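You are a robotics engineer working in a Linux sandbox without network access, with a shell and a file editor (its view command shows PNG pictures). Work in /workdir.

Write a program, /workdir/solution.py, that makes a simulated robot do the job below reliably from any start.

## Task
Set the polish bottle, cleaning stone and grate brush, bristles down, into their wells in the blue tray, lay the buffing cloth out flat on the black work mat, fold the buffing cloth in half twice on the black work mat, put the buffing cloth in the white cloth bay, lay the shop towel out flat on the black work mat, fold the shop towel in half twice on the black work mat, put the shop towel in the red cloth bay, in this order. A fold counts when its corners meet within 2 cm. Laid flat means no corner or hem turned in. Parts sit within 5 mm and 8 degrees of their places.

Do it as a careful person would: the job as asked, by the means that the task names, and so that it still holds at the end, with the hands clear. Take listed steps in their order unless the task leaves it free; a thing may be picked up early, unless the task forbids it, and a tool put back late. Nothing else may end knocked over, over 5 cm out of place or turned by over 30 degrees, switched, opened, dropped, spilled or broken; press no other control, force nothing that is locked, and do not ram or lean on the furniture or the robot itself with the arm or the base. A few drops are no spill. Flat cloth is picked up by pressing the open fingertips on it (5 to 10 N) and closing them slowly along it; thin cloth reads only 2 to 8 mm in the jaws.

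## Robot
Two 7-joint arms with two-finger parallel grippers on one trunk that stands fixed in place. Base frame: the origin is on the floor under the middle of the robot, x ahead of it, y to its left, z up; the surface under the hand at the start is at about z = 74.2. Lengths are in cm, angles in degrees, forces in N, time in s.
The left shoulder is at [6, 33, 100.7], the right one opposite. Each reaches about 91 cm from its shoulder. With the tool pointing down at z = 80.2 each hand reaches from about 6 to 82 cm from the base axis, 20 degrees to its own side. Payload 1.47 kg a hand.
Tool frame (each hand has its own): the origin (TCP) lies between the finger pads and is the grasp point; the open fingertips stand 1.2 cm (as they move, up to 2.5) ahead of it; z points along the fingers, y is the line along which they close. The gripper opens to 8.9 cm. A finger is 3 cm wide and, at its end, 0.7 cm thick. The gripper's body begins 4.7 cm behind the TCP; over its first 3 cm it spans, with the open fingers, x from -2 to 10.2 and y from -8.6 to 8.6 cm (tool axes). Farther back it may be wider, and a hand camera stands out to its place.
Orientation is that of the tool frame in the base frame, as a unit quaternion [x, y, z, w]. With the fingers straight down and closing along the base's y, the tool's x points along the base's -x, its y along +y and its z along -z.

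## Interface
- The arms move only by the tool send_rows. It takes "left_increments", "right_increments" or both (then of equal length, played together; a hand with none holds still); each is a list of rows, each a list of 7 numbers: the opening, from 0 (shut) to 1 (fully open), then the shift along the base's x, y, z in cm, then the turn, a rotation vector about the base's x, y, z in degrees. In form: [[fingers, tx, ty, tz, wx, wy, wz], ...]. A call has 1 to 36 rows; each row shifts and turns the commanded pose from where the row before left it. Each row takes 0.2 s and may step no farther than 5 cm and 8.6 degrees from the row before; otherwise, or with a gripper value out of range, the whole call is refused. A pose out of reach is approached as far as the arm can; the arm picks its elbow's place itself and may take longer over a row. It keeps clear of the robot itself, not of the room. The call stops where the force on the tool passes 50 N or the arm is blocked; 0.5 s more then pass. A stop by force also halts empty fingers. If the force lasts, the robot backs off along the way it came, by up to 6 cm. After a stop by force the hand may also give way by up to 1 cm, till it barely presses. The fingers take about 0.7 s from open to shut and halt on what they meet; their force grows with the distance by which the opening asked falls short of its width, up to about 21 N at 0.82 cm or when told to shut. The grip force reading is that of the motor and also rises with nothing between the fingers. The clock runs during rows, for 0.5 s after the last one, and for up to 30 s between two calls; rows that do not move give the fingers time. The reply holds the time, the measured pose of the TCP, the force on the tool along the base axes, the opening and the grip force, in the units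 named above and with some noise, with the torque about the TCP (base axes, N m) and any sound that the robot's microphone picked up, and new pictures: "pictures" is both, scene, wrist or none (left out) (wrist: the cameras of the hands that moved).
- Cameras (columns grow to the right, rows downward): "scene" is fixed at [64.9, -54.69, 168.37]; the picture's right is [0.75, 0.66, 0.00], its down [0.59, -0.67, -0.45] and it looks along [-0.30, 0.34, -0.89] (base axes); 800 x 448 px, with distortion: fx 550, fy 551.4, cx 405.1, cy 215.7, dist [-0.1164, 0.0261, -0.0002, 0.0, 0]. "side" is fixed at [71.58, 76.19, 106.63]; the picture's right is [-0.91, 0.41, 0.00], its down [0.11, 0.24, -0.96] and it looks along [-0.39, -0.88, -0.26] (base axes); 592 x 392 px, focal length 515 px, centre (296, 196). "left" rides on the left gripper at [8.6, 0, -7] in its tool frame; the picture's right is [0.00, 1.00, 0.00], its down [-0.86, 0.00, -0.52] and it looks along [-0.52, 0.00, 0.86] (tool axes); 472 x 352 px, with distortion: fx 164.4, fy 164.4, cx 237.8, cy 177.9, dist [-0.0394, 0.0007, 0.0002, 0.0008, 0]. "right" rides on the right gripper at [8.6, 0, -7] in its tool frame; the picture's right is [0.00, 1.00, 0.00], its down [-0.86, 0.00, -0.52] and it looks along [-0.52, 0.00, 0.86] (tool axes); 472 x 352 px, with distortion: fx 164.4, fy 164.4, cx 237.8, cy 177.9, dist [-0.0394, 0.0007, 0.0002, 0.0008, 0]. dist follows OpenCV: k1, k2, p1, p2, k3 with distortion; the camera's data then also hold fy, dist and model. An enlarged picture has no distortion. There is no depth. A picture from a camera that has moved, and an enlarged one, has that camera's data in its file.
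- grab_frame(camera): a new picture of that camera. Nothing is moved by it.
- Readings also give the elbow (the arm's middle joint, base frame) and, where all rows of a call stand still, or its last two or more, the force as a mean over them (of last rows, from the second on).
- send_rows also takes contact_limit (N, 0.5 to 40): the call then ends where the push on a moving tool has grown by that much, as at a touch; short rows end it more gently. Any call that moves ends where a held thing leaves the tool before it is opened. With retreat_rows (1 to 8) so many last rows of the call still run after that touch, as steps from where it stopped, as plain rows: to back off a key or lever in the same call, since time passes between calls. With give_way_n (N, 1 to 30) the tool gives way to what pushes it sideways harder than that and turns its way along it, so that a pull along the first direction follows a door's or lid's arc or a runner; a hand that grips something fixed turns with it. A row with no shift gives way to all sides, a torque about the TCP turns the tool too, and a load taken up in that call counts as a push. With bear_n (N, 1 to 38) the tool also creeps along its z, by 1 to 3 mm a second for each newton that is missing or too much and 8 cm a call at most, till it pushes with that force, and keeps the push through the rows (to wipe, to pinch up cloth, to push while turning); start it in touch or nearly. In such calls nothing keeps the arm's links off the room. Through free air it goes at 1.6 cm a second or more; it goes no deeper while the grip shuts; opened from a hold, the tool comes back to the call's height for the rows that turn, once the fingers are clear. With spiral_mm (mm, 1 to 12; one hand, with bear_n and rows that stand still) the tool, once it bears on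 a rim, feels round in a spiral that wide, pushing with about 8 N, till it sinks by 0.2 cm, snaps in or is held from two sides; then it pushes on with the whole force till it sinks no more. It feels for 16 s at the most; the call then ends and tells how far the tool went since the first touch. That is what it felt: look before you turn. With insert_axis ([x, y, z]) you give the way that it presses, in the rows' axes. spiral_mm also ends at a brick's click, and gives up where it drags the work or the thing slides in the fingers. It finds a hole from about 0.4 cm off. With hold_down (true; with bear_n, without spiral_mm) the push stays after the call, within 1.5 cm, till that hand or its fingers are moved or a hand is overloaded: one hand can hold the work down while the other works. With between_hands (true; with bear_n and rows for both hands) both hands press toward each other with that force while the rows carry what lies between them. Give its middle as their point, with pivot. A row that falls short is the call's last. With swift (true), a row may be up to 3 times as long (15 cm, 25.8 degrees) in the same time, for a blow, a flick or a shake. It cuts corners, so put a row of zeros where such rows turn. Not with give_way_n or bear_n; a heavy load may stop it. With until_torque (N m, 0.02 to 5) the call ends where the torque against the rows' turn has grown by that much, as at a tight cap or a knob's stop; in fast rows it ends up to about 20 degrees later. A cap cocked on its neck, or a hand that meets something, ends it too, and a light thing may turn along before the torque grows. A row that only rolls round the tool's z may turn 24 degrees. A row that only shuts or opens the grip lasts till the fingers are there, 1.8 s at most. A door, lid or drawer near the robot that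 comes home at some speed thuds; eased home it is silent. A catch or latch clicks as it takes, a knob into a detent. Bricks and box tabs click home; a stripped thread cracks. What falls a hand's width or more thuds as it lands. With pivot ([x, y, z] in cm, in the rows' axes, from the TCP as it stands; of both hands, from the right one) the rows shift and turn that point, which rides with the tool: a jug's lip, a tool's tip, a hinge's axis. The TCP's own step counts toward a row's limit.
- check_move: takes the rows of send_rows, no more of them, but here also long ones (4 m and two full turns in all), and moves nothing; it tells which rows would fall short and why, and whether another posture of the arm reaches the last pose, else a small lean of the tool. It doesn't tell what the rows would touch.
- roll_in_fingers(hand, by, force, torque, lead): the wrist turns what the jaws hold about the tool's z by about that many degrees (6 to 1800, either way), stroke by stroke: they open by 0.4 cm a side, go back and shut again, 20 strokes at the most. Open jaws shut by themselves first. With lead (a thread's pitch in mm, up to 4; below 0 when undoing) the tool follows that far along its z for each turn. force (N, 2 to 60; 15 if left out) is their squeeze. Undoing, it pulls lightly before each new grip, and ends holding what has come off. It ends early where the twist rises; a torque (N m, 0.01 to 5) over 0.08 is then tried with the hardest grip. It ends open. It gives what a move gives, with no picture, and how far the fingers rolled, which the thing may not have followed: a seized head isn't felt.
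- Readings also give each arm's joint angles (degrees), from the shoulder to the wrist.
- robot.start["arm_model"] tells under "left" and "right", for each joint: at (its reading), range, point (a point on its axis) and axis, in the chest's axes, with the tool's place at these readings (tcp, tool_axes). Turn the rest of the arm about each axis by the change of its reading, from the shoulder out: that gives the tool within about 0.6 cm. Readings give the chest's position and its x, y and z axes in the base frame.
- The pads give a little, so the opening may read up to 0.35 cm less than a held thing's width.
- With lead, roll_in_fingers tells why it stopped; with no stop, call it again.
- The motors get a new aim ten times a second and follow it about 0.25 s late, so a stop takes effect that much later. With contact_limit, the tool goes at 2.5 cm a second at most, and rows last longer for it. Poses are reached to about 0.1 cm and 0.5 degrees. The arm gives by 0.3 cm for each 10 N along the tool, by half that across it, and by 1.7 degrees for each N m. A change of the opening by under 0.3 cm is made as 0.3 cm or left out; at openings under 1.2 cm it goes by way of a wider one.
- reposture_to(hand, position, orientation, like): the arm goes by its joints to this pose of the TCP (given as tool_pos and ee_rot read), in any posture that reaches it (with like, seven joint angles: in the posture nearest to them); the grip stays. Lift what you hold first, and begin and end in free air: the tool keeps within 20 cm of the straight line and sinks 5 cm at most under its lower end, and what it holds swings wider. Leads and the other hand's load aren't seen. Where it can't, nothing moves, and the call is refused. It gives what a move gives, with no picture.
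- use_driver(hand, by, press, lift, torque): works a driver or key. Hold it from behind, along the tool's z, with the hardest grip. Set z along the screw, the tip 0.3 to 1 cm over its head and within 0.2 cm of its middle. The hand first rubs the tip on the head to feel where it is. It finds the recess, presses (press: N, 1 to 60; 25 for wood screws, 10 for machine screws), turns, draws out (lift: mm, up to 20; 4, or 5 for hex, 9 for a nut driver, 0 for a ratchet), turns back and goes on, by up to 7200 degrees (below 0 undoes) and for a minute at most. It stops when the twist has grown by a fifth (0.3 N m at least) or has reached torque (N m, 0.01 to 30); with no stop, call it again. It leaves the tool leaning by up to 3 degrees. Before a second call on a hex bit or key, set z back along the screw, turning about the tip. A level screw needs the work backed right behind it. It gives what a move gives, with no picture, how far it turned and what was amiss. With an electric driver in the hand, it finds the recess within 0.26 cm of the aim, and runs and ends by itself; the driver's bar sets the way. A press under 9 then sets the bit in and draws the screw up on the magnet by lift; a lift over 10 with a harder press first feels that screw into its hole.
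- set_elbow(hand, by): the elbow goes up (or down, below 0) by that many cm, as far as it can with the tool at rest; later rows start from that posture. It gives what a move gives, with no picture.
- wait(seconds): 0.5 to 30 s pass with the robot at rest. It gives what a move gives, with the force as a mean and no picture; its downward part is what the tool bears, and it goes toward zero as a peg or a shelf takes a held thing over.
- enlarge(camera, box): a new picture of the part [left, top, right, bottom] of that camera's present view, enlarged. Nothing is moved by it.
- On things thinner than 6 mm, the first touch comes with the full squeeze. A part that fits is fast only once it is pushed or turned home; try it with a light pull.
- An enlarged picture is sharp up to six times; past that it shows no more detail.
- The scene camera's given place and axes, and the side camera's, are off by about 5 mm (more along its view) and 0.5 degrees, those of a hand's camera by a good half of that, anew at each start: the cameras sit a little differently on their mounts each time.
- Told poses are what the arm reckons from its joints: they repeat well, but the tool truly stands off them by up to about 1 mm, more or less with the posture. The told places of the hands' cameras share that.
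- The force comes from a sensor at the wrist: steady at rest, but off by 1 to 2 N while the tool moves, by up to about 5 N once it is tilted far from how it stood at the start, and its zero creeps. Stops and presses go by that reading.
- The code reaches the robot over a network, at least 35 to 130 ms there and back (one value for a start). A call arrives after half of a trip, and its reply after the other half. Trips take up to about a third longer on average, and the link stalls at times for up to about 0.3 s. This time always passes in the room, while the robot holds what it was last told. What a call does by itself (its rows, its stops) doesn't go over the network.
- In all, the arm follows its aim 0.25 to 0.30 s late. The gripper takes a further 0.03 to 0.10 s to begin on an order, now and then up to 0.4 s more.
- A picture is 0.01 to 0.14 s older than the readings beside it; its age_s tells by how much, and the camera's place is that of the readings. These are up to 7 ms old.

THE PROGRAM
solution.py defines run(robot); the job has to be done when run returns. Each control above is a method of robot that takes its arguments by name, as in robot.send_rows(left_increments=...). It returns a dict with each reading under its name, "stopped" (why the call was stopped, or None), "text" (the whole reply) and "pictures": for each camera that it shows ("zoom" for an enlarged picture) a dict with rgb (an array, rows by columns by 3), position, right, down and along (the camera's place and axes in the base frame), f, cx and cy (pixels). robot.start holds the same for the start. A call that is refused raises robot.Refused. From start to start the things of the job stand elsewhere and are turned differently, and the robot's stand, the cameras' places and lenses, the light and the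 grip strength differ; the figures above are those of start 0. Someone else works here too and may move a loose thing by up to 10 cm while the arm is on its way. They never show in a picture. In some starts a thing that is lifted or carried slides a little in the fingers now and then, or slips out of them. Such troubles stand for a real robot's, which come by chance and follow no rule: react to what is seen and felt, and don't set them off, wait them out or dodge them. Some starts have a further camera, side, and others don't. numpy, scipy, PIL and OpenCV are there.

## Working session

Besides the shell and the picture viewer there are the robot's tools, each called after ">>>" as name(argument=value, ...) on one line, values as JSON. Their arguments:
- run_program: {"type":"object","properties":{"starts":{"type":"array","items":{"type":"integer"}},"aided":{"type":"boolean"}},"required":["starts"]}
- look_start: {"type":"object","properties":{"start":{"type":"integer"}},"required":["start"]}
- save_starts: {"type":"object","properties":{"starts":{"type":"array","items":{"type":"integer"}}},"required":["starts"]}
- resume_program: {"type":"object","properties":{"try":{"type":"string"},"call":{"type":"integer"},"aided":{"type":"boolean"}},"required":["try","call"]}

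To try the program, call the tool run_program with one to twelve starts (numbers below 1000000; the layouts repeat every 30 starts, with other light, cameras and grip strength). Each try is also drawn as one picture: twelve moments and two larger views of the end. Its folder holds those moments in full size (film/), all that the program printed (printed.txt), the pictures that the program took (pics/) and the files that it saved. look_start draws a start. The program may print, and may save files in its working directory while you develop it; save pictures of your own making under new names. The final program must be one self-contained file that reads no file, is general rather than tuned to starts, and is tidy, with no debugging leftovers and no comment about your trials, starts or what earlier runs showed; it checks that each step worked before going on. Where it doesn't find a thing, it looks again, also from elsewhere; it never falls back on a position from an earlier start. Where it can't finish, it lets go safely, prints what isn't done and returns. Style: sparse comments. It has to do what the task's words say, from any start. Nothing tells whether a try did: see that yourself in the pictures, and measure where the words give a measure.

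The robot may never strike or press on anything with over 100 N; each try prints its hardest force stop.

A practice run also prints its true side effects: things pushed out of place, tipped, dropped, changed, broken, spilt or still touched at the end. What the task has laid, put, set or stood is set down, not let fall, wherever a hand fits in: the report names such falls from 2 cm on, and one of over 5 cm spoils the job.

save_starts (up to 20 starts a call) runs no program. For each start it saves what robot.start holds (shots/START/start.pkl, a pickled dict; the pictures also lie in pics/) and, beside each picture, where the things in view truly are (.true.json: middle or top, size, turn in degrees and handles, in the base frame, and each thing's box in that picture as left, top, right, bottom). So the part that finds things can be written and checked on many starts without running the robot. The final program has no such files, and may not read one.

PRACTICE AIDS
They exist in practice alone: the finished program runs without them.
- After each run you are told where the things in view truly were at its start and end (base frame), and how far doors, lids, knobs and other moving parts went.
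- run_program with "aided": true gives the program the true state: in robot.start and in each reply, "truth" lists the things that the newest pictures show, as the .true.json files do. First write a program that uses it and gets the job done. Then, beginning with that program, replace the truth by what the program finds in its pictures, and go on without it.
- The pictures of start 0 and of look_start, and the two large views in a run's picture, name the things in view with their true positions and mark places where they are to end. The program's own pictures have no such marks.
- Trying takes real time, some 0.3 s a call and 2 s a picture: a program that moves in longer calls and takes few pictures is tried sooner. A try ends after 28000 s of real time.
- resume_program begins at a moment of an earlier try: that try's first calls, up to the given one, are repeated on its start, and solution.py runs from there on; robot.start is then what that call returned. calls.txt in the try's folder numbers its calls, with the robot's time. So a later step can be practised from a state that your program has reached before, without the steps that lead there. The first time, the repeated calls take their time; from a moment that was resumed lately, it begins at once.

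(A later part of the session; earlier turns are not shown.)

```bash
cd /workdir; cat src/p4_parts.py; cat dev/tb.py
```

```text
# ---------------------------------------------------------------- the tray and the parts

NUDGES = .15 * np.array([(0, 0), (1, 0), (-1, 0), (0, 1), (0, -1), (2, 0), (-2, 0), (1, 1), (-1, -1), (1, -1), (-1, 1), (0, 2), (0, -2)])


class Bench(Body):
    def __init__(self, robot):
        super().__init__(robot)
        self.tray = self.mat = None
        self.seated, self.loose = [], {}

    def in_tray(self, xy, z=STRIP):
        return vec(self.tray.apply(vec(xy, 0))[:2], z)

    def park(self, hand):
        place = vec(42, 38, 98) if hand == 'left' else vec(58, self.tray.place[1] + 3, 94)
        self.fly({hand: (place, SIDE[hand] * 180)})

    def survey(self):
        """Finds the tray and the mat, and from the tray's wells the true place of the right hand's camera."""
        here = self.place('right')
        self.move({'left': [dict(to=vec(42, 38, 100), width=FULL_WIDTH)],
                   'right': [dict(to=vec(max(here[0], 46), max(here[1], -20), 102), width=FULL_WIDTH)]})
        for hand in HANDS:
            self.raise_elbow(hand)
        for spot in (None, (48, -16), (56, -12), (44, -22)):
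            views = self.overview(spot, (-90,), 102) if spot else [self.look('right')]
            guesses = self.tray_guesses(views)
            if guesses and self.calibrate_right(guesses[0], views):
                break
        else:
            raise Trouble('the tray is not clearly seen')
        around = self.in_tray((0, 31))[:2]
        for yaw in (-90, -230, -150):
            views = self.overview(around, (yaw,))
            xy, angle, _ = search(views, Grid(around - 36, around + 36, .4), MAT, [MAT_RIM], [], np.arange(-9, 10, 3), 1)[0]
            self.mat, met = fit(views, WORK_MAT, Pose(vec(xy, MAT), turn(0, 0, angle)), reaches=(1.5, .7, .3))
            if met > .35:
                self.loose = {part: self.candidates(part, views)[0][1] for part in PARTS}
                return views
        raise Trouble('the mat is not clearly seen')

    def calibrate_right(self, guess, views):
        self.tray, mount, fits = guess, self.mounts['right'], []
        for yaw in sorted((-255, -180, -90), key=lambda a: abs(a - self.yaw('right'))):
            self.fly({'right': (self.in_tray((3, 9.5), 96) if yaw == -180 else self.in_tray((2, 11), 92), yaw)})
            views = views + [self.look('right')]
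        for guess in self.tray_guesses(views):
            for shift in (0, 1.2, -1.2):
                mount.offset = np.zeros(6)
                fits.append((*fit(views, WELLS, guess.moved(vec(shift, np.zeros(5))), reaches=(.9, .6, .4, .25, .15), mount=mount), mount.offset))
        self.tray, met, offset = max(fits, key=lambda f: f[1], default=(guess, 0, 0))
        mount.offset = offset if met > .65 else np.zeros(6)
        return met > .65

    def tray_guesses(self, views):
        """Likely poses of the tray, sought round its red bay."""
        grid = Grid((10, -75), (95, 10), .25)
        red = np.any([seen & (colour('red', rgb) > .5) for rgb, seen in (view.plan(grid, MAT) for view in views)], axis=0)
        count, _, stats, centres = cv2.connectedComponentsWithStats(np.uint8(red))
        if count < 2 or stats[1:, 4].max() * grid.cell ** 2 < 50:
            return []
        around = grid.low + centres[1 + stats[1:, 4].argmax()][::-1] * grid.cell - RED_BAY
        patches = [(rectangle(34, 5.5, (0, 9.6)), 'blue'), (rectangle(15, 15, RED_BAY), 'red')]
        found = search(views, Grid(around - 30, around + 30, .25), STRIP + .2, [TRAY_RIM], patches, np.arange(-21, 22, 3))
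        return [Pose(vec(xy, STRIP), turn(0, 0, angle)) for xy, angle, _ in found]

    def overview(self, centre, yaws, height=103):
        views = []
        for yaw in yaws:
            self.fly({'right': (vec(max(centre[0] + 4, 47), centre[1], height), yaw)})
            views.append(self.look('right'))
        return views

    def refit_tray(self, busy=None):
        """Follows the tray, which may have been shifted, by its outline and by the wells that are surely empty."""
        model = Model([TRAY_HULL], [ring for ring, part in zip(WELLS.rings, PARTS) if part not in self.seated + [busy]], spacing=.5)
        self.make_way('right')
        for rise in (0, 5):
            views = []
            for xy, z, yaw in (((4, 6), 96, -90), ((4, 11), 94, -180)):
                self.fly({'right': (self.in_tray(vec(xy) + rise, z + rise), yaw)})
                views.append(self.look('right'))
            fits = [fit(views, model, pose, reaches=(1, .6, .4, .25, .15)) for pose in [self.tray] + self.tray_guesses(views)]
            tray, met = max(fits, key=lambda f: f[1])
            if met > .5:
                self.tray = tray if np.abs(tray.apply(TRAY_HULL) - self.tray.apply(TRAY_HULL)).max() > .2 else self.tray
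                return views
        raise Trouble('the tray is not clearly seen')

    def candidates(self, part, views):
        """Ways the part may be lying, the likeliest first."""
        grid, found = Grid(self.mat.place[:2] - (26, 46), self.mat.place[:2] + (36, 34), .25), []
        for lie, (z, rings, patches, angles) in figures(part).items():
            for xy, angle, score in search(views, grid, MAT + z, rings, patches, angles):
                pose, met = fit(views, part.model, part.resting(xy, angle, lie))
                found.append((met * score * (1 if lie == 'upright' else .9), pose, lie))
        return sorted(found, key=lambda f: -f[0])

    def grip_yaw(self, hand, part, pose, lie):
        """The yaw for a grip across the part from above that best clears the bottle in its well."""
        if part is BOTTLE and lie == 'upright':
            return wrist_yaw(hand, pose.place, 180)
        length = max(pose.axes.T * part.size[:, None], key=lambda a: norm(a[:2]))
        options = {wrist_yaw(hand, pose.place, bearing(length) + a) for a in (0, 180)}

        def cost(yaw):
            x, y, _ = (self.in_tray(BOTTLE.well) - pose.place) @ tool_axes(yaw)
            gap = max(-x - 4, x - 11.5, abs(y) - 7.5) if BOTTLE in self.seated else 9
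            return abs(yaw - SIDE[hand] * 180) + 200 * max(4 - gap, 0)
        return min(options, key=cost)

    def hand_for(self, place):
        spare = {h: spare_reach(h, place) for h in HANDS}
        return 'left' if spare['right'] < min(.5, spare['left'] - 2) else 'right'

    def approach(self, part, pose, lie):
        """Hovers over the supposed part, at last closely, and returns the hand and the pose seen from there, or None."""
        hand = self.hand_for(pose.place)
        self.make_way(hand)
        top, views = 2 * pose.place[2] - MAT, []
        for height in (max(top + 6, 91), top + 5):
            self.fly({hand: (vec(pose.place[:2], height), self.grip_yaw(hand, part, pose, lie))}, min(height, 91))
            views.append(self.look(hand))
            if self.tray_gap(pose.place) < 1:
                pose, met = fit(views, part.model, pose, vec(3, 3, 2, 8, 8, 30), (1.2, .7, .4, .25, .15), floor=STRIP + .3)
            else:
                pose, met = fit(views[-1:], part.model, pose)
            if met < .55:
                return None
            if top + 5 > 90:
                break
        return hand, pose

    def make_way(self, hand):
        other = HANDS[hand == 'left']
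        if SIDE[other] * (self.place(other)[1] - (34 if other == 'left' else self.tray.place[1] + 6)) < 0:
            self.park(other)
        if hand == 'left':
            self.calibrate_left()

    def calibrate_left(self):
        mount, views = self.mounts['left'], []
        if mount.offset.any():
            return
        for yaw, z in ((180, 103), (270, 98)):
            self.fly({'left': (vec(self.mat.place[:2] + (0, 8), z), yaw)})
            views.append(self.look('left'))
        fit(views, WORK_MAT, self.mat, HELD_STILL, (1.2, .8, .5, .3), mount)

    def locate(self, part, views):
        """Finds the part, starting from these views, and ends with a hand hovering over it."""
        mat = self.mat.place[:2]
        spots = [(mat, (-90, -230)), (mat + (12, 0), (-180,)), (mat + (0, -22), (-180, -90), 96), (mat + (0, 14), (-90,))]
        for spot in [None] + spots:
            if spot:
                self.make_way('right')
                views = self.overview(*spot)
            for _ in range(3):
                found = self.candidates(part, views) if views else []
                if not found or found[0][0] < .15:
                    break
                seen = self.approach(part, *found[0][1:])
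                if seen:
                    return seen + found[0][2:]
                hand = self.hand_for(found[0][1].place)
                self.fly({hand: (vec(self.place(hand)[:2], 98), self.yaw(hand))})
                views = [self.look(hand)]
        raise Trouble(f'the {part.name} is not to be found')

    def take(self, hand, place, yaw, width, lean=(0, 0)):
        back = -tool_axes(yaw, lean)[:, 2]
        clear = np.clip(self.place(hand)[2] - place[2] - .5, 3, 7)
        over = dict(to=place + back * clear, yaw=yaw, lean=lean, width=min(width + 2.2, FULL_WIDTH), rows=2)
        self.go(hand, *([dict(over, z=self.place(hand)[2])] if norm(lean) > 3 else []), over)
        if self.go(hand, dict(to=place), contact_limit=6):
            raise Trouble('the fingers met something on the way down')
        self.go(hand, dict(width=0, rows=4), dict(rows=2))
        self.check_hold(hand, width)

    def check_hold(self, hand, width):
        if abs(self.opening(hand) - width + .05) > .4:
            raise Trouble('the part is not in the fingers')

    def set_down(self, hand, height):
        """Lowers what the hand holds till it rests, as it should at this height of the TCP, and lets go."""
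        for limit in (3, 4, 6):
            self.go(hand, dict(z=height - 1.2), contact_limit=limit, may_empty=True)
            if self.place(hand)[2] < height + 1 or self.opening(hand) < 1.5:
                break
        self.let_go(hand)

    def let_go(self, hand):
        self.go(hand, dict(width=min(self.opening(hand) + 1.2, FULL_WIDTH), rows=2), dict(rows=2), may_empty=True)
        self.go(hand, dict(by=-5 * self.axes(hand)[:, 2]))

    def clearance(self, part, start, end):
        """How far the way from start to end keeps from the other loose parts."""
        gaps = [99]
        for other, pose in self.loose.items():
            if other is not part and other not in self.seated:
                length = max(pose.axes.T * other.size[:, None], key=lambda a: norm(a[:2]))[:2]
                spine = pose.place[:2] + np.linspace(-.4, .4, 5)[:, None] * length
                gaps.append(np.linalg.norm(np.linspace(start[:2], end[:2], 30)[:, None] - spine, axis=-1).min() - 1.9)
        return min(gaps)

    def free_spot(self, part):
        spots = [vec(x, self.mat.place[1] + y) for x in np.arange(44, min(self.mat.place[0] + 13, 59), 2) for y in range(-6, 11, 2)]
        return max(spots, key=lambda s: min(self.clearance(part, s - (12, 4), s + (7, 2)), 9) - abs(s[0] - 49) / 4 - abs(s[1] + 2) / 8)

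    def insert(self, part, pose):
        hand, width = 'right', part.size[1]
        place = vec(pose.place[:2], pose.place[2] - part.size[2] / 2 + part.grip_height)
        self.take(hand, place, self.grip_yaw(hand, part, pose, 'upright'), width)
        upright = dict(yaw=bearing(self.tray.axes[:, 0]) - 180, lean=(0, 0))
        off_centre = (place - self.place(hand)) @ self.axes(hand)[:, 0]
        well = self.in_tray(part.well - (off_centre, 0), part.grip_height + STRIP + 2.6)
        beside = self.in_tray(part.well + (0, 7 + part.size[0] / 5), well[2])
        is_clear = self.clearance(part, place, beside) > part.size[0] / 2 + 1.5 and self.tray_gap(place) > part.size[0] / 2
        high = part.grip_height + MAT + 4.9
        self.go(hand, dict(z=high - 2.4 * is_clear), step=2)
        self.check_hold(hand, width)
        self.go(hand, dict(upright, to=beside, z=high - 2.4 * is_clear), dict(to=beside, rows=2), dict(to=well), dict(rows=2), step=2.2)
        self.check_hold(hand, width)
        if not self.sink(hand, well, upright, part.grip_height):
            self.go(hand, dict(z=high + 2), dict(to=beside, z=high + 2), dict(to=vec(self.free_spot(part), high)), step=2.2)
            self.set_down(hand, part.grip_height + MAT)
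            raise Trouble('the part did not sink into its well')
        self.let_go(hand)

    def sink(self, hand, well, upright, grip_height):
        """Lowers the held part into its well, trying a little to each side where it meets the rim."""
        rim, home = grip_height + STRIP, grip_height + WELL_FLOOR
        if self.go(hand, dict(upright, to=well, z=rim + .5, rows=5), contact_limit=3):
            return False
        for nudge in NUDGES:
            spot = well + self.tray.axes @ vec(nudge, 0)
            self.go(hand, dict(z=rim + .4), dict(upright, to=spot, z=rim + .4, rows=2))
            self.go(hand, dict(upright, to=spot, z=home - .8, rows=12), contact_limit=3)
            if self.place(hand)[2] < rim - .6:
                if self.place(hand)[2] > home + .25:
                    self.go(hand, dict(rows=5), bear_n=6)
                return True
        return False

    def tray_gap(self, place):
        return (np.abs((place - self.tray.place) @ self.tray.axes)[:2] - TRAY_RIM[0]).max()

    def is_seated(self, part):
        views = self.refit_tray(part)
        home = part.resting(self.in_tray(part.well)[:2], bearing(self.tray.axes[:, 0]), 'upright', WELL_FLOOR)
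        pose, met = fit(views, part.model, home, vec(1, 1, 1, 3, 3, 3), (.5, .3, .2, .15), floor=STRIP + .3)
        log('seat', pose.place - home.place, met, Rotation.from_matrix(pose.axes @ home.axes.T).as_rotvec(degrees=True))
        top = views[0].sample(views[0].project(pose.apply(layers((circle(.6), part.size[2] / 2))))[0][None])
        is_home = norm(pose.place - home.place) < (.95 if part is BOTTLE else .42) and pose.axes[2, 2] > .99
        return met > .6 and is_home and colour(part.tint, top).mean() > .5

    def shift(self, hand, part, pose, lie, spin):
        """Carries the part, as it lies, to a free spot and turns it there."""
        yaw = self.grip_yaw(hand, part, pose, lie)
        spot = self.free_spot(part)
        yaw = min((yaw, wrist_yaw(hand, pose.place, yaw + 180)), key=lambda a: abs(a + spin - wrist_yaw(hand, spot, 180)))
        tall = np.abs(pose.axes[2]) @ part.size
        grip = max(min(tall * .62, tall - 2), tall - 4, 2.8)
        place = vec(pose.place[:2], pose.place[2] - tall / 2 + grip)
        lean = reaching_lean(hand, place)
        width = np.abs(tool_axes(yaw)[:, 1] @ pose.axes) @ part.size if part is not BOTTLE else part.size[1]
        self.fly({hand: (vec(place[:2], max(place[2] + 7, 88)), yaw)}, 88)
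        self.take(hand, place, yaw, width, lean)
        along = toward(yaw + spin) * (lean @ toward(yaw))
        high = max(place[2] + 1, grip + MAT + 4.9)
        self.go(hand, dict(z=high, lean=reaching_lean(hand, vec(place[:2], high))), dict(to=vec(spot, high), yaw=wrist_yaw(hand, spot, yaw + spin), lean=along), step=2.2)
        self.check_hold(hand, width)
        self.set_down(hand, grip + MAT)

    def rearrange(self, hand, part, pose, lie):
        """One step toward having the part upright within the right hand's reach: a shift, or a quarter tumble."""
        if lie == 'upright':
            return self.shift(hand, part, pose, lie, 0)
        rising = 2 if abs(pose.axes[2, 2]) < .5 and (part is not BRUSH or lie == 'end') else 0
        tall, wide = np.abs(pose.axes[2]) @ part.size, part.size[rising]
        leans = vec(62, -28) if tall < wide else vec(-28, 62)
        out = unit(pose.place[:2] - SHOULDER['right'])
        up = pose.axes[:, rising]
        if (part is STONE or rising == 0) and up[:2] @ out * leans[0] > 0:
            up = -up
        spin = wrap(bearing(-out * leans[0]) - bearing(up))
        if abs(spin) > 25 or norm(self.free_spot(part) - pose.place[:2]) > 5 or pose.place[2] - tall / 2 > MAT + .5:
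            return self.shift(hand, part, pose, lie, spin)
        out = -unit(up[:2]) * np.sign(leans[0])
        first, last = max(tall / 2, 2.7), max(wide / 2, 2.7)
        place = pose.place + (first - tall / 2) * UP + (last - wide / 2) * up
        yaw = wrist_yaw('right', place, bearing(out) + 180)
        width = np.abs(np.cross(up, UP) @ pose.axes) @ part.size if part is not BOTTLE else part.size[1]
        self.take('right', place, yaw, width, out * leans[0])
        self.go('right', dict(z=MAT + np.hypot(first, last) + 1.2), dict(lean=out * leans[1]), step=2, spin=6)
        self.check_hold('right', width)
        self.set_down('right', last + MAT)

    def back_off(self):
        """Sets down whatever a hand still holds and lifts both hands clear."""
        for hand in HANDS * 2:
            try:
                if self.width[hand] < .1 and self.opening(hand) > 1.5:
                    self.set_down(hand, MAT + 3)
                here = vec(self.place(hand)[:2], max(self.place(hand)[2], 96))
                if self.width[hand] < FULL_WIDTH or self.place(hand)[2] < 95:
                    self.go(hand, dict(z=max(self.place(hand)[2], 86), width=max(self.width[hand], 3)),
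                            dict(to=here, lean=reaching_lean(hand, here)), dict(width=FULL_WIDTH))
            except Trouble as trouble:
                print(f'While backing off: {trouble}')

    def stow(self, part, views):
        for attempt in range(12):
            try:
                hand, pose, lie = self.locate(part, views)
                self.loose[part] = pose
                if lie == 'upright' and norm((pose.place - self.in_tray(part.well))[:2]) < 1 and self.is_seated(part):
                    break
                if lie != 'upright' or hand != 'right' or spare_reach(hand, pose.place) < .5 or self.tray_gap(pose.place) < 1:
                    self.rearrange(hand, part, pose, lie)
                    self.back_off()
                else:
                    self.insert(part, pose)
                    if self.is_seated(part):
                        break
            except Trouble as trouble:
                print(f'{part.name}: {trouble}')
                self.back_off()
                self.refit_tray(part)
            views = [self.look('right')]
        else:
            raise Trouble(f'the {part.name} is not in its well')
        self.seated.append(part)

"""tb.py RUN tint stages: corner offsets from c0 as (hem, open edge) outward, in mm"""
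import sys, re, glob, ast, numpy as np
run, tint, stages = sys.argv[1], sys.argv[2], sys.argv[3].split(',')
for d in sorted(sum((glob.glob(f'/workdir/runs/{r}_*') for r in run.split(',')), []), key=lambda d: (d[:17], int(d.split('start')[1]))):
    out, cur = [d.split('start')[1].rjust(2)], None
    for l in open(d + '/log.txt'):
        w = l.split()
        if l.startswith('RESULT variant') and 'v' in stages: out.append(','.join(str(v) for v in ast.literal_eval(l[15:]).values()))
        if l.startswith('pack ('): cur = 'yellow' if 'buffing' in l else 'green'
        if cur != tint: continue
        if l.startswith('PRINT') and 'P' in stages: out.append('!' + l.split(': ', 1)[-1][:28].strip() + '!')
        if not l.startswith('RESULT'): continue
        if w[1] == 'hook' and w[2] in stages: out.append(f'{w[2][0].upper()}{w[5 if w[2] == "left" else 4]}')
        if w[1] == 'weave' and 'weave' in stages: out.append('w' + re.sub(r'\s+', ' ', l[15:].strip()).replace('score ', '').replace('guess-c', 'g').replace('err ', ''))
        if w[1] == tint and w[2] in stages:
            if w[2] == 'fold1': out.append(f'1:{w[4]}{w[5]}'); continue
            rel = np.array(ast.literal_eval(w[7])); inbay = w[2] in ('bay', 'square', 'over', 'end'); s = 1 if tint == 'green' else -1
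            r = np.c_[s * rel[:, 1], s * rel[:, 0], rel[:, 2]] if inbay else np.c_[-rel[:, 0], rel[:, 1], rel[:, 2]]
            r = np.round(r * 10).astype(int)
            out.append(f'{w[2][:3]}({r[0,0]},{r[0,1]},{r[0,2]}|{r[1,0]},{r[1,1]},{r[1,2]}|{r[2,0]},{r[2,1]}){w[9]}')
    print(' '.join(out))
```

```bash
cd /workdir; python3 dev/tb.py 098 yellow weave,fold1; python3 dev/tb.py 098 green weave,fold1,right,fold2,P; cat dev/dbg.py; cat dev/mk.sh
```

```text
 2 1:[-0.2,0.2,1.2][0.4,0.0,1.0] w2 [0.24 0.23] None g [0.5,-0.2] w3 [0.26 0.24] None g [-0.0,-0.2] w1 [0.23 0.21] None g [-0.2,0.2] w1 [0.25 0.22] None g [-0.2,0.1]
 5 1:[-0.3,0.2,1.2][-0.2,-0.4,1.2] w2 [0.22 0.21] None g [0.4,-0.0] w3 [0.25 0.23] None g [0.3,-0.3] w1 [0.21 0.18] None g [-0.0,0.5] w1 [0.25 0.2 ] None g [-0.1,0.5]
 6 1:[-0.2,0.2,1.3][-0.2,-0.4,1.2] w2 [0.22 0.2 ] None g [0.4,-0.2] w3 [0.26 0.24] None g [0.3,-0.2] w1 [0.17 0.17] None g [-0.1,0.4] w1 [0.21 0.19] None g [-0.1,0.3]
 7 1:[-0.2,0.2,1.2][0.9,0.0,1.2] w2 [0.22 0.21] None g [0.2,0.1] w3 [0.2 0.19] None g [0.1,-0.0] w1 [0.19 0.18] None g [-0.3,0.3] w1 [0.21 0.19] None g [-0.3,0.2]
11 1:[-0.2,0.0,1.2][0.4,-0.3,1.2] w2 [0.25 0.23] None g [0.2,0.0] w3 [0.24 0.23] None g [0.3,-0.2] w1 [0.22 0.2 ] None g [-0.2,0.0] w1 [0.24 0.23] None g [-0.2,0.0]
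12 1:[-0.1,0.2,1.2][0.6,-0.2,1.2] w2 [0.26 0.24] None g [0.3,-0.1] w3 [0.22 0.2 ] None g [0.0,-0.2] w1 [0.2 0.19] None g [0.4,1.7] w1 [0.22 0.21] None g [0.4,1.6] w1 [0.23 0.21] None g [0.4,1.6]
15 1:[-0.3,0.5,1.2][0.8,0.1,0.9] w2 [0.27 0.25] None g [0.4,-0.2] w3 [0.23 0.21] None g [0.1,-0.0] w1 [0.24 0.19] None g [-0.1,0.5] w1 [0.24 0.23] None g [-0.1,0.5]
16 1:[-0.5,0.6,1.2][0.6,-0.2,1.2] w2 [0.25 0.25] None g [0.4,-0.1] w3 [0.24 0.22] None g [0.3,-0.2] w1 [0.24 0.24] None g [15.4,-1.9] w1 [0.24 0.23] None g [15.6,-1.8] w1 [0.24 0.23] None g [15.6,-1.8] w1 [0.24 0.23] None g [15.7,-1.9] w1 [0.24 0.23] None g [15.7,-1.9]
17 1:[-0.4,0.3,1.2][0.7,0.0,1.2] w2 [0.26 0.25] None g [0.3,-0.1] w3 [0.25 0.21] None g [0.2,-0.3] w1 [0.21 0.2 ] None g [0.0,0.9] w1 [0.25 0.24] None g [0.0,0.9]
18 1:[-0.5,0.3,1.2][0.5,-0.2,1.2] w2 [0.25 0.23] None g [0.4,-0.2] w3 [0.24 0.22] None g [0.0,-0.3] w1 [0.24 0.19] None g [0.4,1.8] w1 [0.26 0.23] None g [0.4,1.8]
20 1:[-0.3,0.7,1.4][0.8,-0.1,1.2] w2 [0.25 0.21] None g [0.3,-0.1] w3 [0.24 0.23] None g [0.0,-0.2] w1 [0.21 0.19] None g [-0.2,0.4] w1 [0.22 0.22] None g [-0.3,0.4]
21 1:[-0.5,0.2,1.2][0.1,-0.2,1.1] w2 [0.25 0.23] None g [0.5,-0.2] w3 [0.23 0.22] None g [0.4,-0.2] w1 [0.24 0.19] None g [0.1,0.1] w1 [0.21 0.21] None g [0.1,0.1] w1 [0.23 0.22] None g [0.1,0.1]
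 2 1:[-0.1,-0.2,1.2][0.0,0.3,1.1] w2 [0.26 0.25] None g [0.1,0.5] w3 [0.23 0.23] None g [0.0,0.2] R0.24 fol(2,-1,6|3,7,3|2,1)0.9 w1 [0.24 0.24] None g [-0.2,0.6] w1 [0.26 0.24] None g [-0.2,0.5]
 5 1:[-0.2,-0.1,1.3][-0.1,0.2,1.1] w2 [0.18 0.17] None g [0.3,0.7] w3 [0.29 0.26] None g [0.1,-0.0] R0.23 fol(2,-1,6|4,7,3|2,0)0.9 w1 [0.24 0.2 ] None g [-0.3,-0.1] w1 [0.23 0.22] None g [-0.3,-0.1]
 6 1:[2.2,-0.6,0.9][3.9,0.2,0.4] w2 [0.24 0.18] [-0.6,-1.4] g [-0.1,0.6] w3 [0.24 0.21] None g [0.3,-0.0] 1:[-2.0,-0.4,0.2][-2.1,-0.9,1.4] w2 [0.25 0.22] None g [-0.2,0.5] w3 [0.25 0.24] None g [0.3,-0.0] 1:[0.6,-0.8,1.3][-1.1,-0.5,1.4] w2 [0.25 0.23] None g [-0.1,0.4] w3 [0.27 0.25] None g [0.3,-0.0] R0.2 fol(-129,-110,23|-7,21,2|13,-13)18.0 w1 [0.21 0.2 ] None g [1.3,2.0] w1 [0.18 0.17] None g [1.2,1.9]
 7 1:[-0.3,0.1,1.2][-0.1,0.2,1.1] w2 [0.2 0.2] None g [0.3,0.4] w3 [0.22 0.2 ] None g [0.4,0.2] R0.7 !the two layers are not both! 1:[-0.5,0.1,0.1][-0.2,-0.2,1.1] w2 [0.2 0.18] None g [0.4,0.5] w3 [0.23 0.19] None g [0.4,0.2] R0.22 fol(-1,-3,5|5,4,1|2,-2)1.0 w1 [0.19 0.18] None g [-0.1,0.9] w1 [0.19 0.18] None g [-0.1,0.9]
11 1:[0.1,-0.1,1.2][0.2,0.4,1.1] w2 [0.28 0.24] None g [-0.0,0.6] w3 [0.21 0.2 ] None g [0.1,0.1] R0.22 fol(2,0,4|-4,23,0|6,-4)2.9 w1 [0.23 0.21] None g [-0.1,3.1] w1 [0.26 0.25] None g [-0.0,1.8] w1 [0.27 0.25] None g [-0.0,1.8]
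12 1:[0.8,-0.1,1.4][1.1,0.1,1.6] w2 [0.24 0.23] None g [0.4,0.5] w3 [0.2 0.18] None g [0.2,-0.0] 1:[-1.3,-0.2,1.1][-1.3,-0.5,1.1] w2 [0.25 0.24] None g [0.4,0.5] w3 [0.22 0.21] None g [0.2,-0.0] R0.23 !the two layers are not both! 1:[-0.6,-0.4,1.1][-1.3,-0.6,1.0] w2 [0.23 0.22] None g [0.4,0.7] w3 [0.23 0.23] None g [0.2,-0.0] 1:[0.3,-0.2,1.2][0.8,0.3,1.4] w2 [0.26 0.24] None g [0.3,0.7] w3 [0.22 0.18] None g [0.2,-0.0] R0.2 fol(-97,-121,24|3,-4,2|-4,4)15.7 w1 [0.19 0.18] None g [1.7,1.0] w1 [0.19 0.16] None g [1.1,-1.0]
15 1:[-0.2,0.2,1.2][0.7,0.4,1.2] w2 [0.31 0.25] None g [0.3,0.5] w3 [0.21 0.19] None g [-0.2,0.2] R0.24 fol(-1,-4,5|-3,11,0|3,-4)1.6 w1 [0.2 0.2] None g [-0.2,0.2] w1 [0.21 0.19] None g [-0.2,0.1]
16
17 1:[-0.6,0.2,1.2][0.5,0.7,1.1] w2 [0.25 0.24] None g [0.5,0.1] w3 [0.23 0.23] None g [-0.1,0.6] R0.83 !the two layers are not both! 1:[-0.8,0.4,0.1][0.4,0.6,1.1] w2 [0.24 0.23] None g [0.6,0.3] w3 [0.23 0.21] None g [-0.1,0.6] R0.25 !a hand fell short of its pla! !a hand fell short of its pla! !a hand fell short of its pla! !a hand fell short of its pla! !stopped in row 9 (right hand! !stopped in row 4 (left hand)! !stopped in row 4 (right hand!
18 1:[0.7,0.1,1.5][0.0,-0.5,1.0] w2 [0.25 0.21] None g [0.0,0.5] w3 [0.21 0.21] None g [0.0,0.1] R0.0 !the two layers are not both! 1:[1.1,1.1,1.0][-0.2,-0.5,1.0] w2 [0.27 0.23] None g [0.0,0.4] w3 [0.25 0.22] None g [0.0,0.2] 1:[-0.5,0.1,1.2][0.1,-1.1,1.1] w2 [0.25 0.24] None g [-0.1,0.4] w3 [0.25 0.21] None g [0.0,0.1] R0.21 fol(-101,-110,22|-6,-4,2|8,-18)15.1 w1 [0.21 0.21] None g [0.7,1.8] w1 [0.13 0.13] None g [-2.1,-1.2] w1 [0.13 0.13] None g [-2.1,-1.2]
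20 1:[-0.2,-0.1,1.2][0.2,0.4,1.1] w2 [0.24 0.22] None g [0.3,0.5] w3 [0.23 0.22] None g [0.1,-0.0] R0.23 fol(1,-2,4|-3,17,0|4,-3)2.1 w1 [0.22 0.2 ] None g [0.9,0.0] w1 [0.26 0.24] None g [0.9,0.0]
21 1:[-0.7,0.0,1.1][-0.9,0.2,1.2] w2 [0.26 0.25] None g [0.3,0.5] w3 [0.23 0.23] None g [0.4,0.0] R0.25 fol(-2,16,5|4,25,-2|17,-4)3.2 w1 [0.25 0.23] None g [1.0,2.8] w1 [0.26 0.25] None g [1.0,2.8] w1 [0.27 0.26] None g [1.0,2.8]
import pickle, time, traceback
np.set_printoptions(precision=2, suppress=True, linewidth=200)
_print = print
LOG = open('log.txt', 'w', buffering=1)
TRUTH = {}
CALLS = [0]
def log(*a): _print(*a, file=LOG)
SAID = []
def print(*a):
    log('PRINT', *a); SAID.append(1)
    if len(SAID) < 4: _print(*[str(x)[:110] for x in a])
    if len(SAID) > MOST[0]: raise SystemExit
MOST = [6]
def short(x):
    if isinstance(x, Pose): return f'<{x.place} {bearing(x.axes[:, 0]):.0f}>'
    if isinstance(x, (list, tuple)): return '(' + ' '.join(short(v) for v in x[:5]) + ')'
    if isinstance(x, dict): return '{' + ' '.join(f'{k}:{short(v)}' for k, v in x.items()) + '}'
    if isinstance(x, float): return f'{x:.2f}'
    if isinstance(x, np.ndarray): return str(x).replace('\n', '') if x.size < 13 else f'arr{x.shape}'
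    if isinstance(x, Sheet): return f'[area {x.area:.0f} corners {x.corners.round(1).tolist()} sides {x.sides} gaps {x.gaps}]'
    if isinstance(x, Grip): return f'[{x.edge} yaw {x.yaw:.0f}]'
    if callable(x): return ''
    if hasattr(x, 'name'): return x.name
    if isinstance(x, (View, Model, Grid, Mount)) or hasattr(x, 'robot'): return ''
    return str(x)
class Spy:
    def __init__(s, robot): s._r = robot; s.start = robot.start; s.Refused = robot.Refused; s.last = robot.start; s.note(robot.start)
    def note(s, r):
        if 'left_tool_pos' in r: s.last = r
        for t in r.get('truth') or []: TRUTH[t['name']] = t
    def __getattr__(s, name):
        def f(**k):
            CALLS[0] += 1; r = getattr(s._r, name)(**k); s.note(r)
            if name in ('send_rows', 'set_elbow', 'reposture_to'):
                hs = [h for h in HANDS if h + '_increments' in k or k.get('hand') == h]
                odd = [l[:200] for l in r['text'].split('\n') if any(w in l for w in ('out of reach', 'leant', 'sound', 'heard', 'spiral', 'felt'))]
                log(f'   #{CALLS[0]} t{r["time_s"]}', name[:4], {a: b for a, b in k.items() if 'incr' not in a} or '', *[f'{h[0]} {vec(r[h + "_tool_pos"])} F{r[h + "_ft_force"]} op {r[h + "_opening"]} gf {r[h + "_gripper_force"]} ey {r[h + "_elbow"][1]:.0f} j7 {r[h + "_joint angles"][6]:.0f} J{np.round(r[h + "_joint angles"][:5]).astype(int).tolist()}' for h in hs], (r['stopped'] or '')[15:75], *odd)
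            elif name == 'check_move': log(f'   #{CALLS[0]} check', r['text'][:200].replace('\n', ' '))
            elif name in ('grab_frame', 'enlarge'):
                p = list(r['pictures'].values())[0]; cam = k['camera']
                pickle.dump(dict(p, truth=r.get('truth'), hand=cam, offset=BENCH[0].mounts[cam].offset if cam in HANDS else None, white=BENCH[0].mounts[cam].white if cam in HANDS else None, pose={a: b for a, b in s.last.items() if a not in ('pictures', 'truth', 'arm_model')}), open(f'v{CALLS[0]:03d}.pkl', 'wb'))
                log(f'   #{CALLS[0]} {"look" if name == "grab_frame" else "zoom"} {cam}')
                for t in r.get('truth') or []:
                    if 'own_corners' in t and t['name'] == WATCH[0]:
                        c = np.array(t['own_corners']); D = lambda *p: vec([np.linalg.norm(c[i] - c[j]) for i, j in p]).round(1)
                        line = f"      true {str(c.round(1).tolist()).replace(' ', '')} d {D((0, 1), (1, 2), (2, 3), (3, 0), (0, 2), (1, 3))} open {t['lies_open']} top {t['top_z']}"
                        if line != getattr(s, 'line', 0): log(line)
                        s.line = line
                    elif t['name'] == WATCH[0]: log('      true', t['centre'], 'yaw', t['yaw'], 'tilt', t['tilt'])
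            return r
        return f
BENCH = [None]; WATCH = [None]
def traced(owner, name):
    g = getattr(owner, name) if owner else globals()[name]
    def f(*a, **k):
        if owner:
            BENCH[0] = a[0]
            for x in a[1:2]:
                if hasattr(x, 'name'): WATCH[0] = x.name
            log(name, short(a[1:]))
        out = g(*a, **k)
        if out is not None: log(' ->', name, short(out))
        return out
    setattr(owner, name, f) if owner else globals().__setitem__(name, f)
def trace(owner, *names):
    for n in names:
        if owner is None or hasattr(owner, n): traced(owner, n)
trace(Bench, 'survey', 'calibrate_right', 'candidates', 'approach', 'locate', 'insert', 'is_seated', 'back_off', 'stow', 'rearrange', 'shift', 'refit_tray', 'free_spot', 'calibrate_left')
trace(None, 'fit')
trace(Folder, 'inspect', 'aim', 'pinch', 'tighten', 'fetch', 'spread', 'first_fold', 'second_fold', 'put_away', 'smooth', 'lay_out', 'pack', 'unfold', 'adjust', 'drop_cloth')
def state(b): log('STATE', CALLS[0], repr(dict(tray=(b.tray.place.tolist(), bearing(b.tray.axes[:, 0])), mat=(b.mat.place.tolist(), bearing(b.mat.axes[:, 0])), mounts={h: (m.offset.tolist(), m.white.tolist()) for h, m in b.mounts.items()})))
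def restore(robot, S):
    b = Folder(Spy(robot)); BENCH[0] = b; b.seated = list(PARTS)
    b.tray, b.mat = (Pose(S[k][0], turn(0, 0, S[k][1])) for k in ('tray', 'mat'))
    for h, (o, w) in S['mounts'].items(): b.mounts[h].offset, b.mounts[h].white = vec(o), np.float32(w)
    b.last_seen = b.work_spot(); state(b); return b
def zoom(b, h, box=(100, 60, 372, 260)): b.robot.enlarge(camera=h, box=list(box))
CAMS = {}
def peek(b, X, rad=9, cam='side'):
    if cam not in CAMS: CAMS[cam] = b.robot.grab_frame(camera=cam)['pictures'][cam]
    p = CAMS[cam]; H, W = p['rgb'].shape[:2]
    d = vec(X) - p['position']; z = d @ p['along']; u = p['cx'] + p['f'] * (d @ p['right']) / z; v = p['cy'] + p['f'] * (d @ p['down']) / z; w = p['f'] * rad / z
    b.robot.enlarge(camera=cam, box=[int(max(0, u - w)), int(max(0, v - w * .6)), int(min(W, u + w)), int(min(H, v + w * .6))])
def true(cloth): return np.array(TRUTH[cloth.name]['own_corners'])
def tr(b, tag='', h='right'): log('TAG', tag); b.robot.grab_frame(camera=h)
def pats(b, ways, layers, hover=2.5):
    touch = MAT + finger_reach(0) + .1 * layers - .05
    b.move({h: [dict(z=max(b.place(h)[2], 82), width=0), dict(to=vec(w[0][0][0], 82), yaw=w[0][1], lean=(0, 0))] for h, w in ways.items()})
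    b.move({h: [s for pts, yaw in w for s in [dict(to=vec(pts[0], touch + hover), yaw=yaw, rows=2)] + [dict(to=vec(p, touch + (.35 if k < len(pts) - 1 else 0)), rows=4) for k, p in enumerate(pts)] + [dict(rows=2), dict(z=touch + hover, rows=2)]] + [dict(z=84)] for h, w in ways.items()}, may_empty=True)
def tag(b, cloth, what):
    c = true(cloth); t = TRUTH[cloth.name]; D = lambda *p: vec([np.linalg.norm(c[i] - c[j]) for i, j in p]).round(1)
    log('RESULT', cloth.tint, what, '#%d' % CALLS[0], 'open', t['lies_open'], 'top', t['top_z'], str(c.round(1).tolist()).replace(' ', ''), D((0, 1), (1, 2), (2, 3), (3, 0), (0, 2), (1, 3)))
def rel(b, cloth, what, axis=None):
    tr(b); c = true(cloth); d = c[1:] - c[0]; P = np.linalg.norm(c[:, None] - c, axis=-1).max(); H = np.linalg.norm((c[:, None] - c)[..., :2], axis=-1).max()
    log('RESULT', cloth.tint, what, '#%d' % CALLS[0], 'hand', b.place('right').round(1), 'op', b.opening('right'), 'c0', c[0].round(1), 'rel', str(d.round(1).tolist()).replace(' ', ''), f'max {P:.1f} xy {H:.1f}')
def HOOK(b, what): pass
cd /workdir; cat src/p[0-8]*.py dev/dbg.py "$@" > solution.py; python3 -m py_compile solution.py; rm -rf __pycache__
```

```bash
cd /workdir; grep -l -i "bite" dev/*.py | xargs ls -t | head -30 | tr '\n' ' '; echo; grep -h "RESULT variant" runs/*/log.txt | sort | uniq -c | sort -rn | cut -c1-170 | head -50; ls runs | sed 's/_.*//' | uniq -c | tail -32 | tr '\n' ' '; diff dev/p6_097.py src/p6_cloth.py | head -120
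```

```text
dev/p5_097.py dev/p6_097.py dev/p6_096.py dev/p6_092.py dev/z4.py dev/z3.py dev/y8.py dev/y3.py dev/p6_hang.py dev/x7.py dev/p6_old.py 
     12 RESULT variant {}
      8 RESULT variant {'bend': 40}
      2 RESULT variant {'pre': 1.1, 'along': 6.5}
      2 RESULT variant {'pre': 1.1, 'along': 5.4}
      2 RESULT variant {'pre': 1.1, 'along': 4.4}
      2 RESULT variant {'pre': 0, 'along': 6.5}
      2 RESULT variant {'pre': 0, 'along': 5.4}
      2 RESULT variant {'pre': 0, 'along': 4.4}
      2 RESULT variant {'bend': 0}
      1 067       1 068       1 069       1 070       1 071       1 072       1 073       1 074       1 075       4 076       1 077       1 078       1 079       1 080       1 081       1 082       1 083       1 084       1 085       1 086       1 087       1 088       1 089       1 090       1 091       8 092       1 093       1 094       1 095      10 096      12 097      12 098 11c11
< TUNE = dict(crimp=1.6, skew=.6, inset=.4, square=(2.2, 1.2))
---
> TUNE = dict(pre=0, along=6.5, drift=0)
44c44
<         self.last_seen = None
---
>         self.last_seen = self.flat = self.weaves = None
84,89c84,113
<     def close_up(self, hand, spot):
<         """An enlarged picture of this spot, taken from straight above it."""
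<         yaw = 270 if hand == 'left' else -90 if spot[1] > self.tray.place[1] + 9 else -270
<         self.fly({hand: (vec(max(spot[0], 30), spot[1] + 8.6 * toward(yaw)[1], 92), yaw)}, 90)
<         pixel = np.maximum(self.look(hand).project(vec(spot, MAT + 1))[0], (58, 43))
<         return View(self.call_camera('enlarge', hand, box=[int(v) for v in vec(pixel - (58, 43), pixel + (58, 43))]), self.mounts[hand])
---
>     def close_ups(self, corners):
>         """For each hand, an enlarged picture from straight above of a corner, given with its ways out."""
>         spots, goals = {h: corner - 2 * ways.sum(0) for h, (corner, ways) in corners.items()}, {}
>         for h, spot in spots.items():
>             yaw = 270 if h == 'left' else -90 if spot[1] > self.tray.place[1] + 9 else -270
>             goals[h] = vec(np.clip(spot[0], 32, 62), spot[1] + 8.6 * toward(yaw)[1], 92), yaw
>         self.fly(goals, 90)
>         views = {}
>         for h, spot in spots.items():
>             pixel = np.clip(self.look(h).project(vec(spot, MAT + 1))[0], (62, 46), (410, 306))
>             box = [int(v) for v in vec(pixel - (62, 46), pixel + (62, 46))]
>             views[h] = View(self.call_camera('enlarge', h, box=box), self.mounts[h])
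>             HOOK(self, 'close', h, *corners[h])
>         return views
> 
>     def learn(self, cloth, sheet):
>         """Notes the flat cloth's outline, and its weave by the three corners that will come to lie on top."""
>         self.weaves = {}
>         for corners in ({'right': FAR_RIGHT, 'left': FAR_LEFT}, {'right': NEAR_RIGHT}):
>             views = self.close_ups({h: (sheet.corners[k], sheet.ways_out(k)) for h, k in corners.items()})
>             for h, k in corners.items():
>                 self.weaves[k] = Weave(cloth, views[h], sheet.corners[k], sheet.ways_out(k))
>         self.flat = sheet
> 
>     def lower_corner(self, sheet, k):
>         """Where a near corner of the bottom layer is: as on the flat cloth, unless that has been moved."""
>         return self.flat.corners[k] if norm(self.flat.corners[k] - sheet.corners[k]) < 3 else sheet.corners[k]
> 
>     def top_corner(self, cloth, k, view, guess, ways):
>         return self.weaves[k].find(view, guess, ways, MAT + .6)
119d142
<         self.check_pinch(hands)
153c176
<     def press_drag(self, strokes, shift=None, layers=1):
---
>     def press(self, strokes, shift=None, layers=1, lean=(0, 0), **options):
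155,156c178,182
<         touch = MAT + finger_reach(0) - .1 + .1 * layers
<         paths = {h: [dict(to=vec(xy, touch + up), yaw=yaw, lean=(0, 0), width=0, rows=2) for xy, up in way] for h, (way, yaw) in strokes.items()}
---
>         paths = {}
>         for h, (way, yaw) in strokes.items():
>             axes = tool_axes(yaw, lean)
>             tip = axes[:, 2] * finger_reach(0) - UP * (np.abs(axes[2, :2]) @ (1.5, .7))
>             paths[h] = [dict(to=vec(xy, MAT - .1 + .1 * layers + up) - tip, yaw=yaw, lean=lean, width=0, rows=2) for xy, up in way]
158c184,188
<         self.move({h: [dict(rows=2)] + ([dict(by=vec(shift[h], 0), rows=int(2 * norm(shift[h])) + 1)] if shift else []) for h in strokes}, bear_n=3, may_empty=True)
---
>         self.move({h: [dict(rows=2)] + ([dict(by=vec(shift[h], 0), rows=int(2 * norm(shift[h])) + 1)] if shift else []) for h in strokes},
>                   bear_n=3, may_empty=True, **options)
> 
>     def press_drag(self, strokes, *how):
>         self.press(strokes, *how)
183a214
>         self.check_pinch(HANDS)
202,203c233,234
<     def crimp(self, sheet):
<         """Leaves a slight ridge by the near right corner, so that this layer will later rise in the pinch with the one above."""
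---
>     def crimp(self, cloth, sheet):
>         """Leaves a slight bend by the near right corner, so that this layer will later rise in the pinch with the one above."""
205c236
<         wide, narrow = (grip.pose(width, 0, LONG_BITE, .1, 1) for width in (2.8, 2.8 - TUNE['crimp']))
---
>         wide, narrow = (grip.pose(width, 0, LONG_BITE, .1, 1) for width in (2.8, 1.2))
207,209c238,244
<         self.go('right', grip.pose(2.8, 0, LONG_BITE, .8, 1), dict(wide, rows=3))
<         self.go('right', dict(rows=3), dict(by=(narrow['to'] - wide['to']) * (1, 1, 0), width=narrow['width'], rows=5), bear_n=6, may_empty=True)
<         self.go('right', dict(by=1.5 * UP, width=1.8, rows=2), dict(z=84), may_empty=True)
---
>         if cloth.bite == SHORT_BITE:
>             self.pinch({'right': Grip(grip.edge, grip.out, grip.yaw, 1, SHORT_BITE)})
>             HOOK(self, 'curl')
>         else:
>             self.go('right', grip.pose(2.8, 0, LONG_BITE, .8, 1), dict(wide, rows=3))
>             self.go('right', dict(rows=3), dict(by=(narrow['to'] - wide['to']) * (1, 1, 0), width=1.2, rows=5), bear_n=6, may_empty=True)
>         self.go('right', dict(by=vec(grip.out * .4, 1.5), width=1.8, rows=2), dict(z=84, lean=(0, 0)), may_empty=True)
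224c259,260
<         self.crimp(sheet)
---
>         self.learn(cloth, sheet)
>         self.crimp(cloth, sheet)
225a262
>         self.check_pinch(HANDS)
229c266
<         goal = sheet.corners[[NEAR_LEFT, NEAR_RIGHT]].mean(0) - out * TUNE['skew'] / 2
---
>         goal = sheet.corners[[NEAR_LEFT, NEAR_RIGHT]].mean(0) - out * .3
231c268
<         self.carry_hem(half, [(vec(goal - out * s, z), bearing(-out) + TUNE['skew'] * 2.35, lean) for s, z, lean in FLIP], step=2)
---
>         self.carry_hem(half, [(vec(goal - out * s, z), bearing(-out) + 1.4, lean) for s, z, lean in FLIP], step=2)
234,250c271,287
<     def first_misses(self, flat, sheet):
<         """By how much the turned-over corners miss the lower ones: told by the crease, and sideways by the outline."""
<         out, misses = flat.outs[3], {}
<         right, left = ((sheet.corners[k] - flat.corners[k]) @ leftward(-out) for k in (NEAR_RIGHT, NEAR_LEFT))
<         for h, upper, lower, loop in (('right', FAR_RIGHT, NEAR_RIGHT, .4), ('left', FAR_LEFT, NEAR_LEFT, 1.1)):
<             beyond = (sheet.mirror(flat.corners[upper], 1) - flat.corners[lower]) @ out - loop
<             misses[h] = out * beyond + leftward(-out) * (max(left - .2, 0) + min(right + .2, 0))
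<         return misses
< 
<     def true_up(self, flat, misses):
<         """Draws the upper layer into place: by its hem where it falls short, near the crease where it overshoots."""
```

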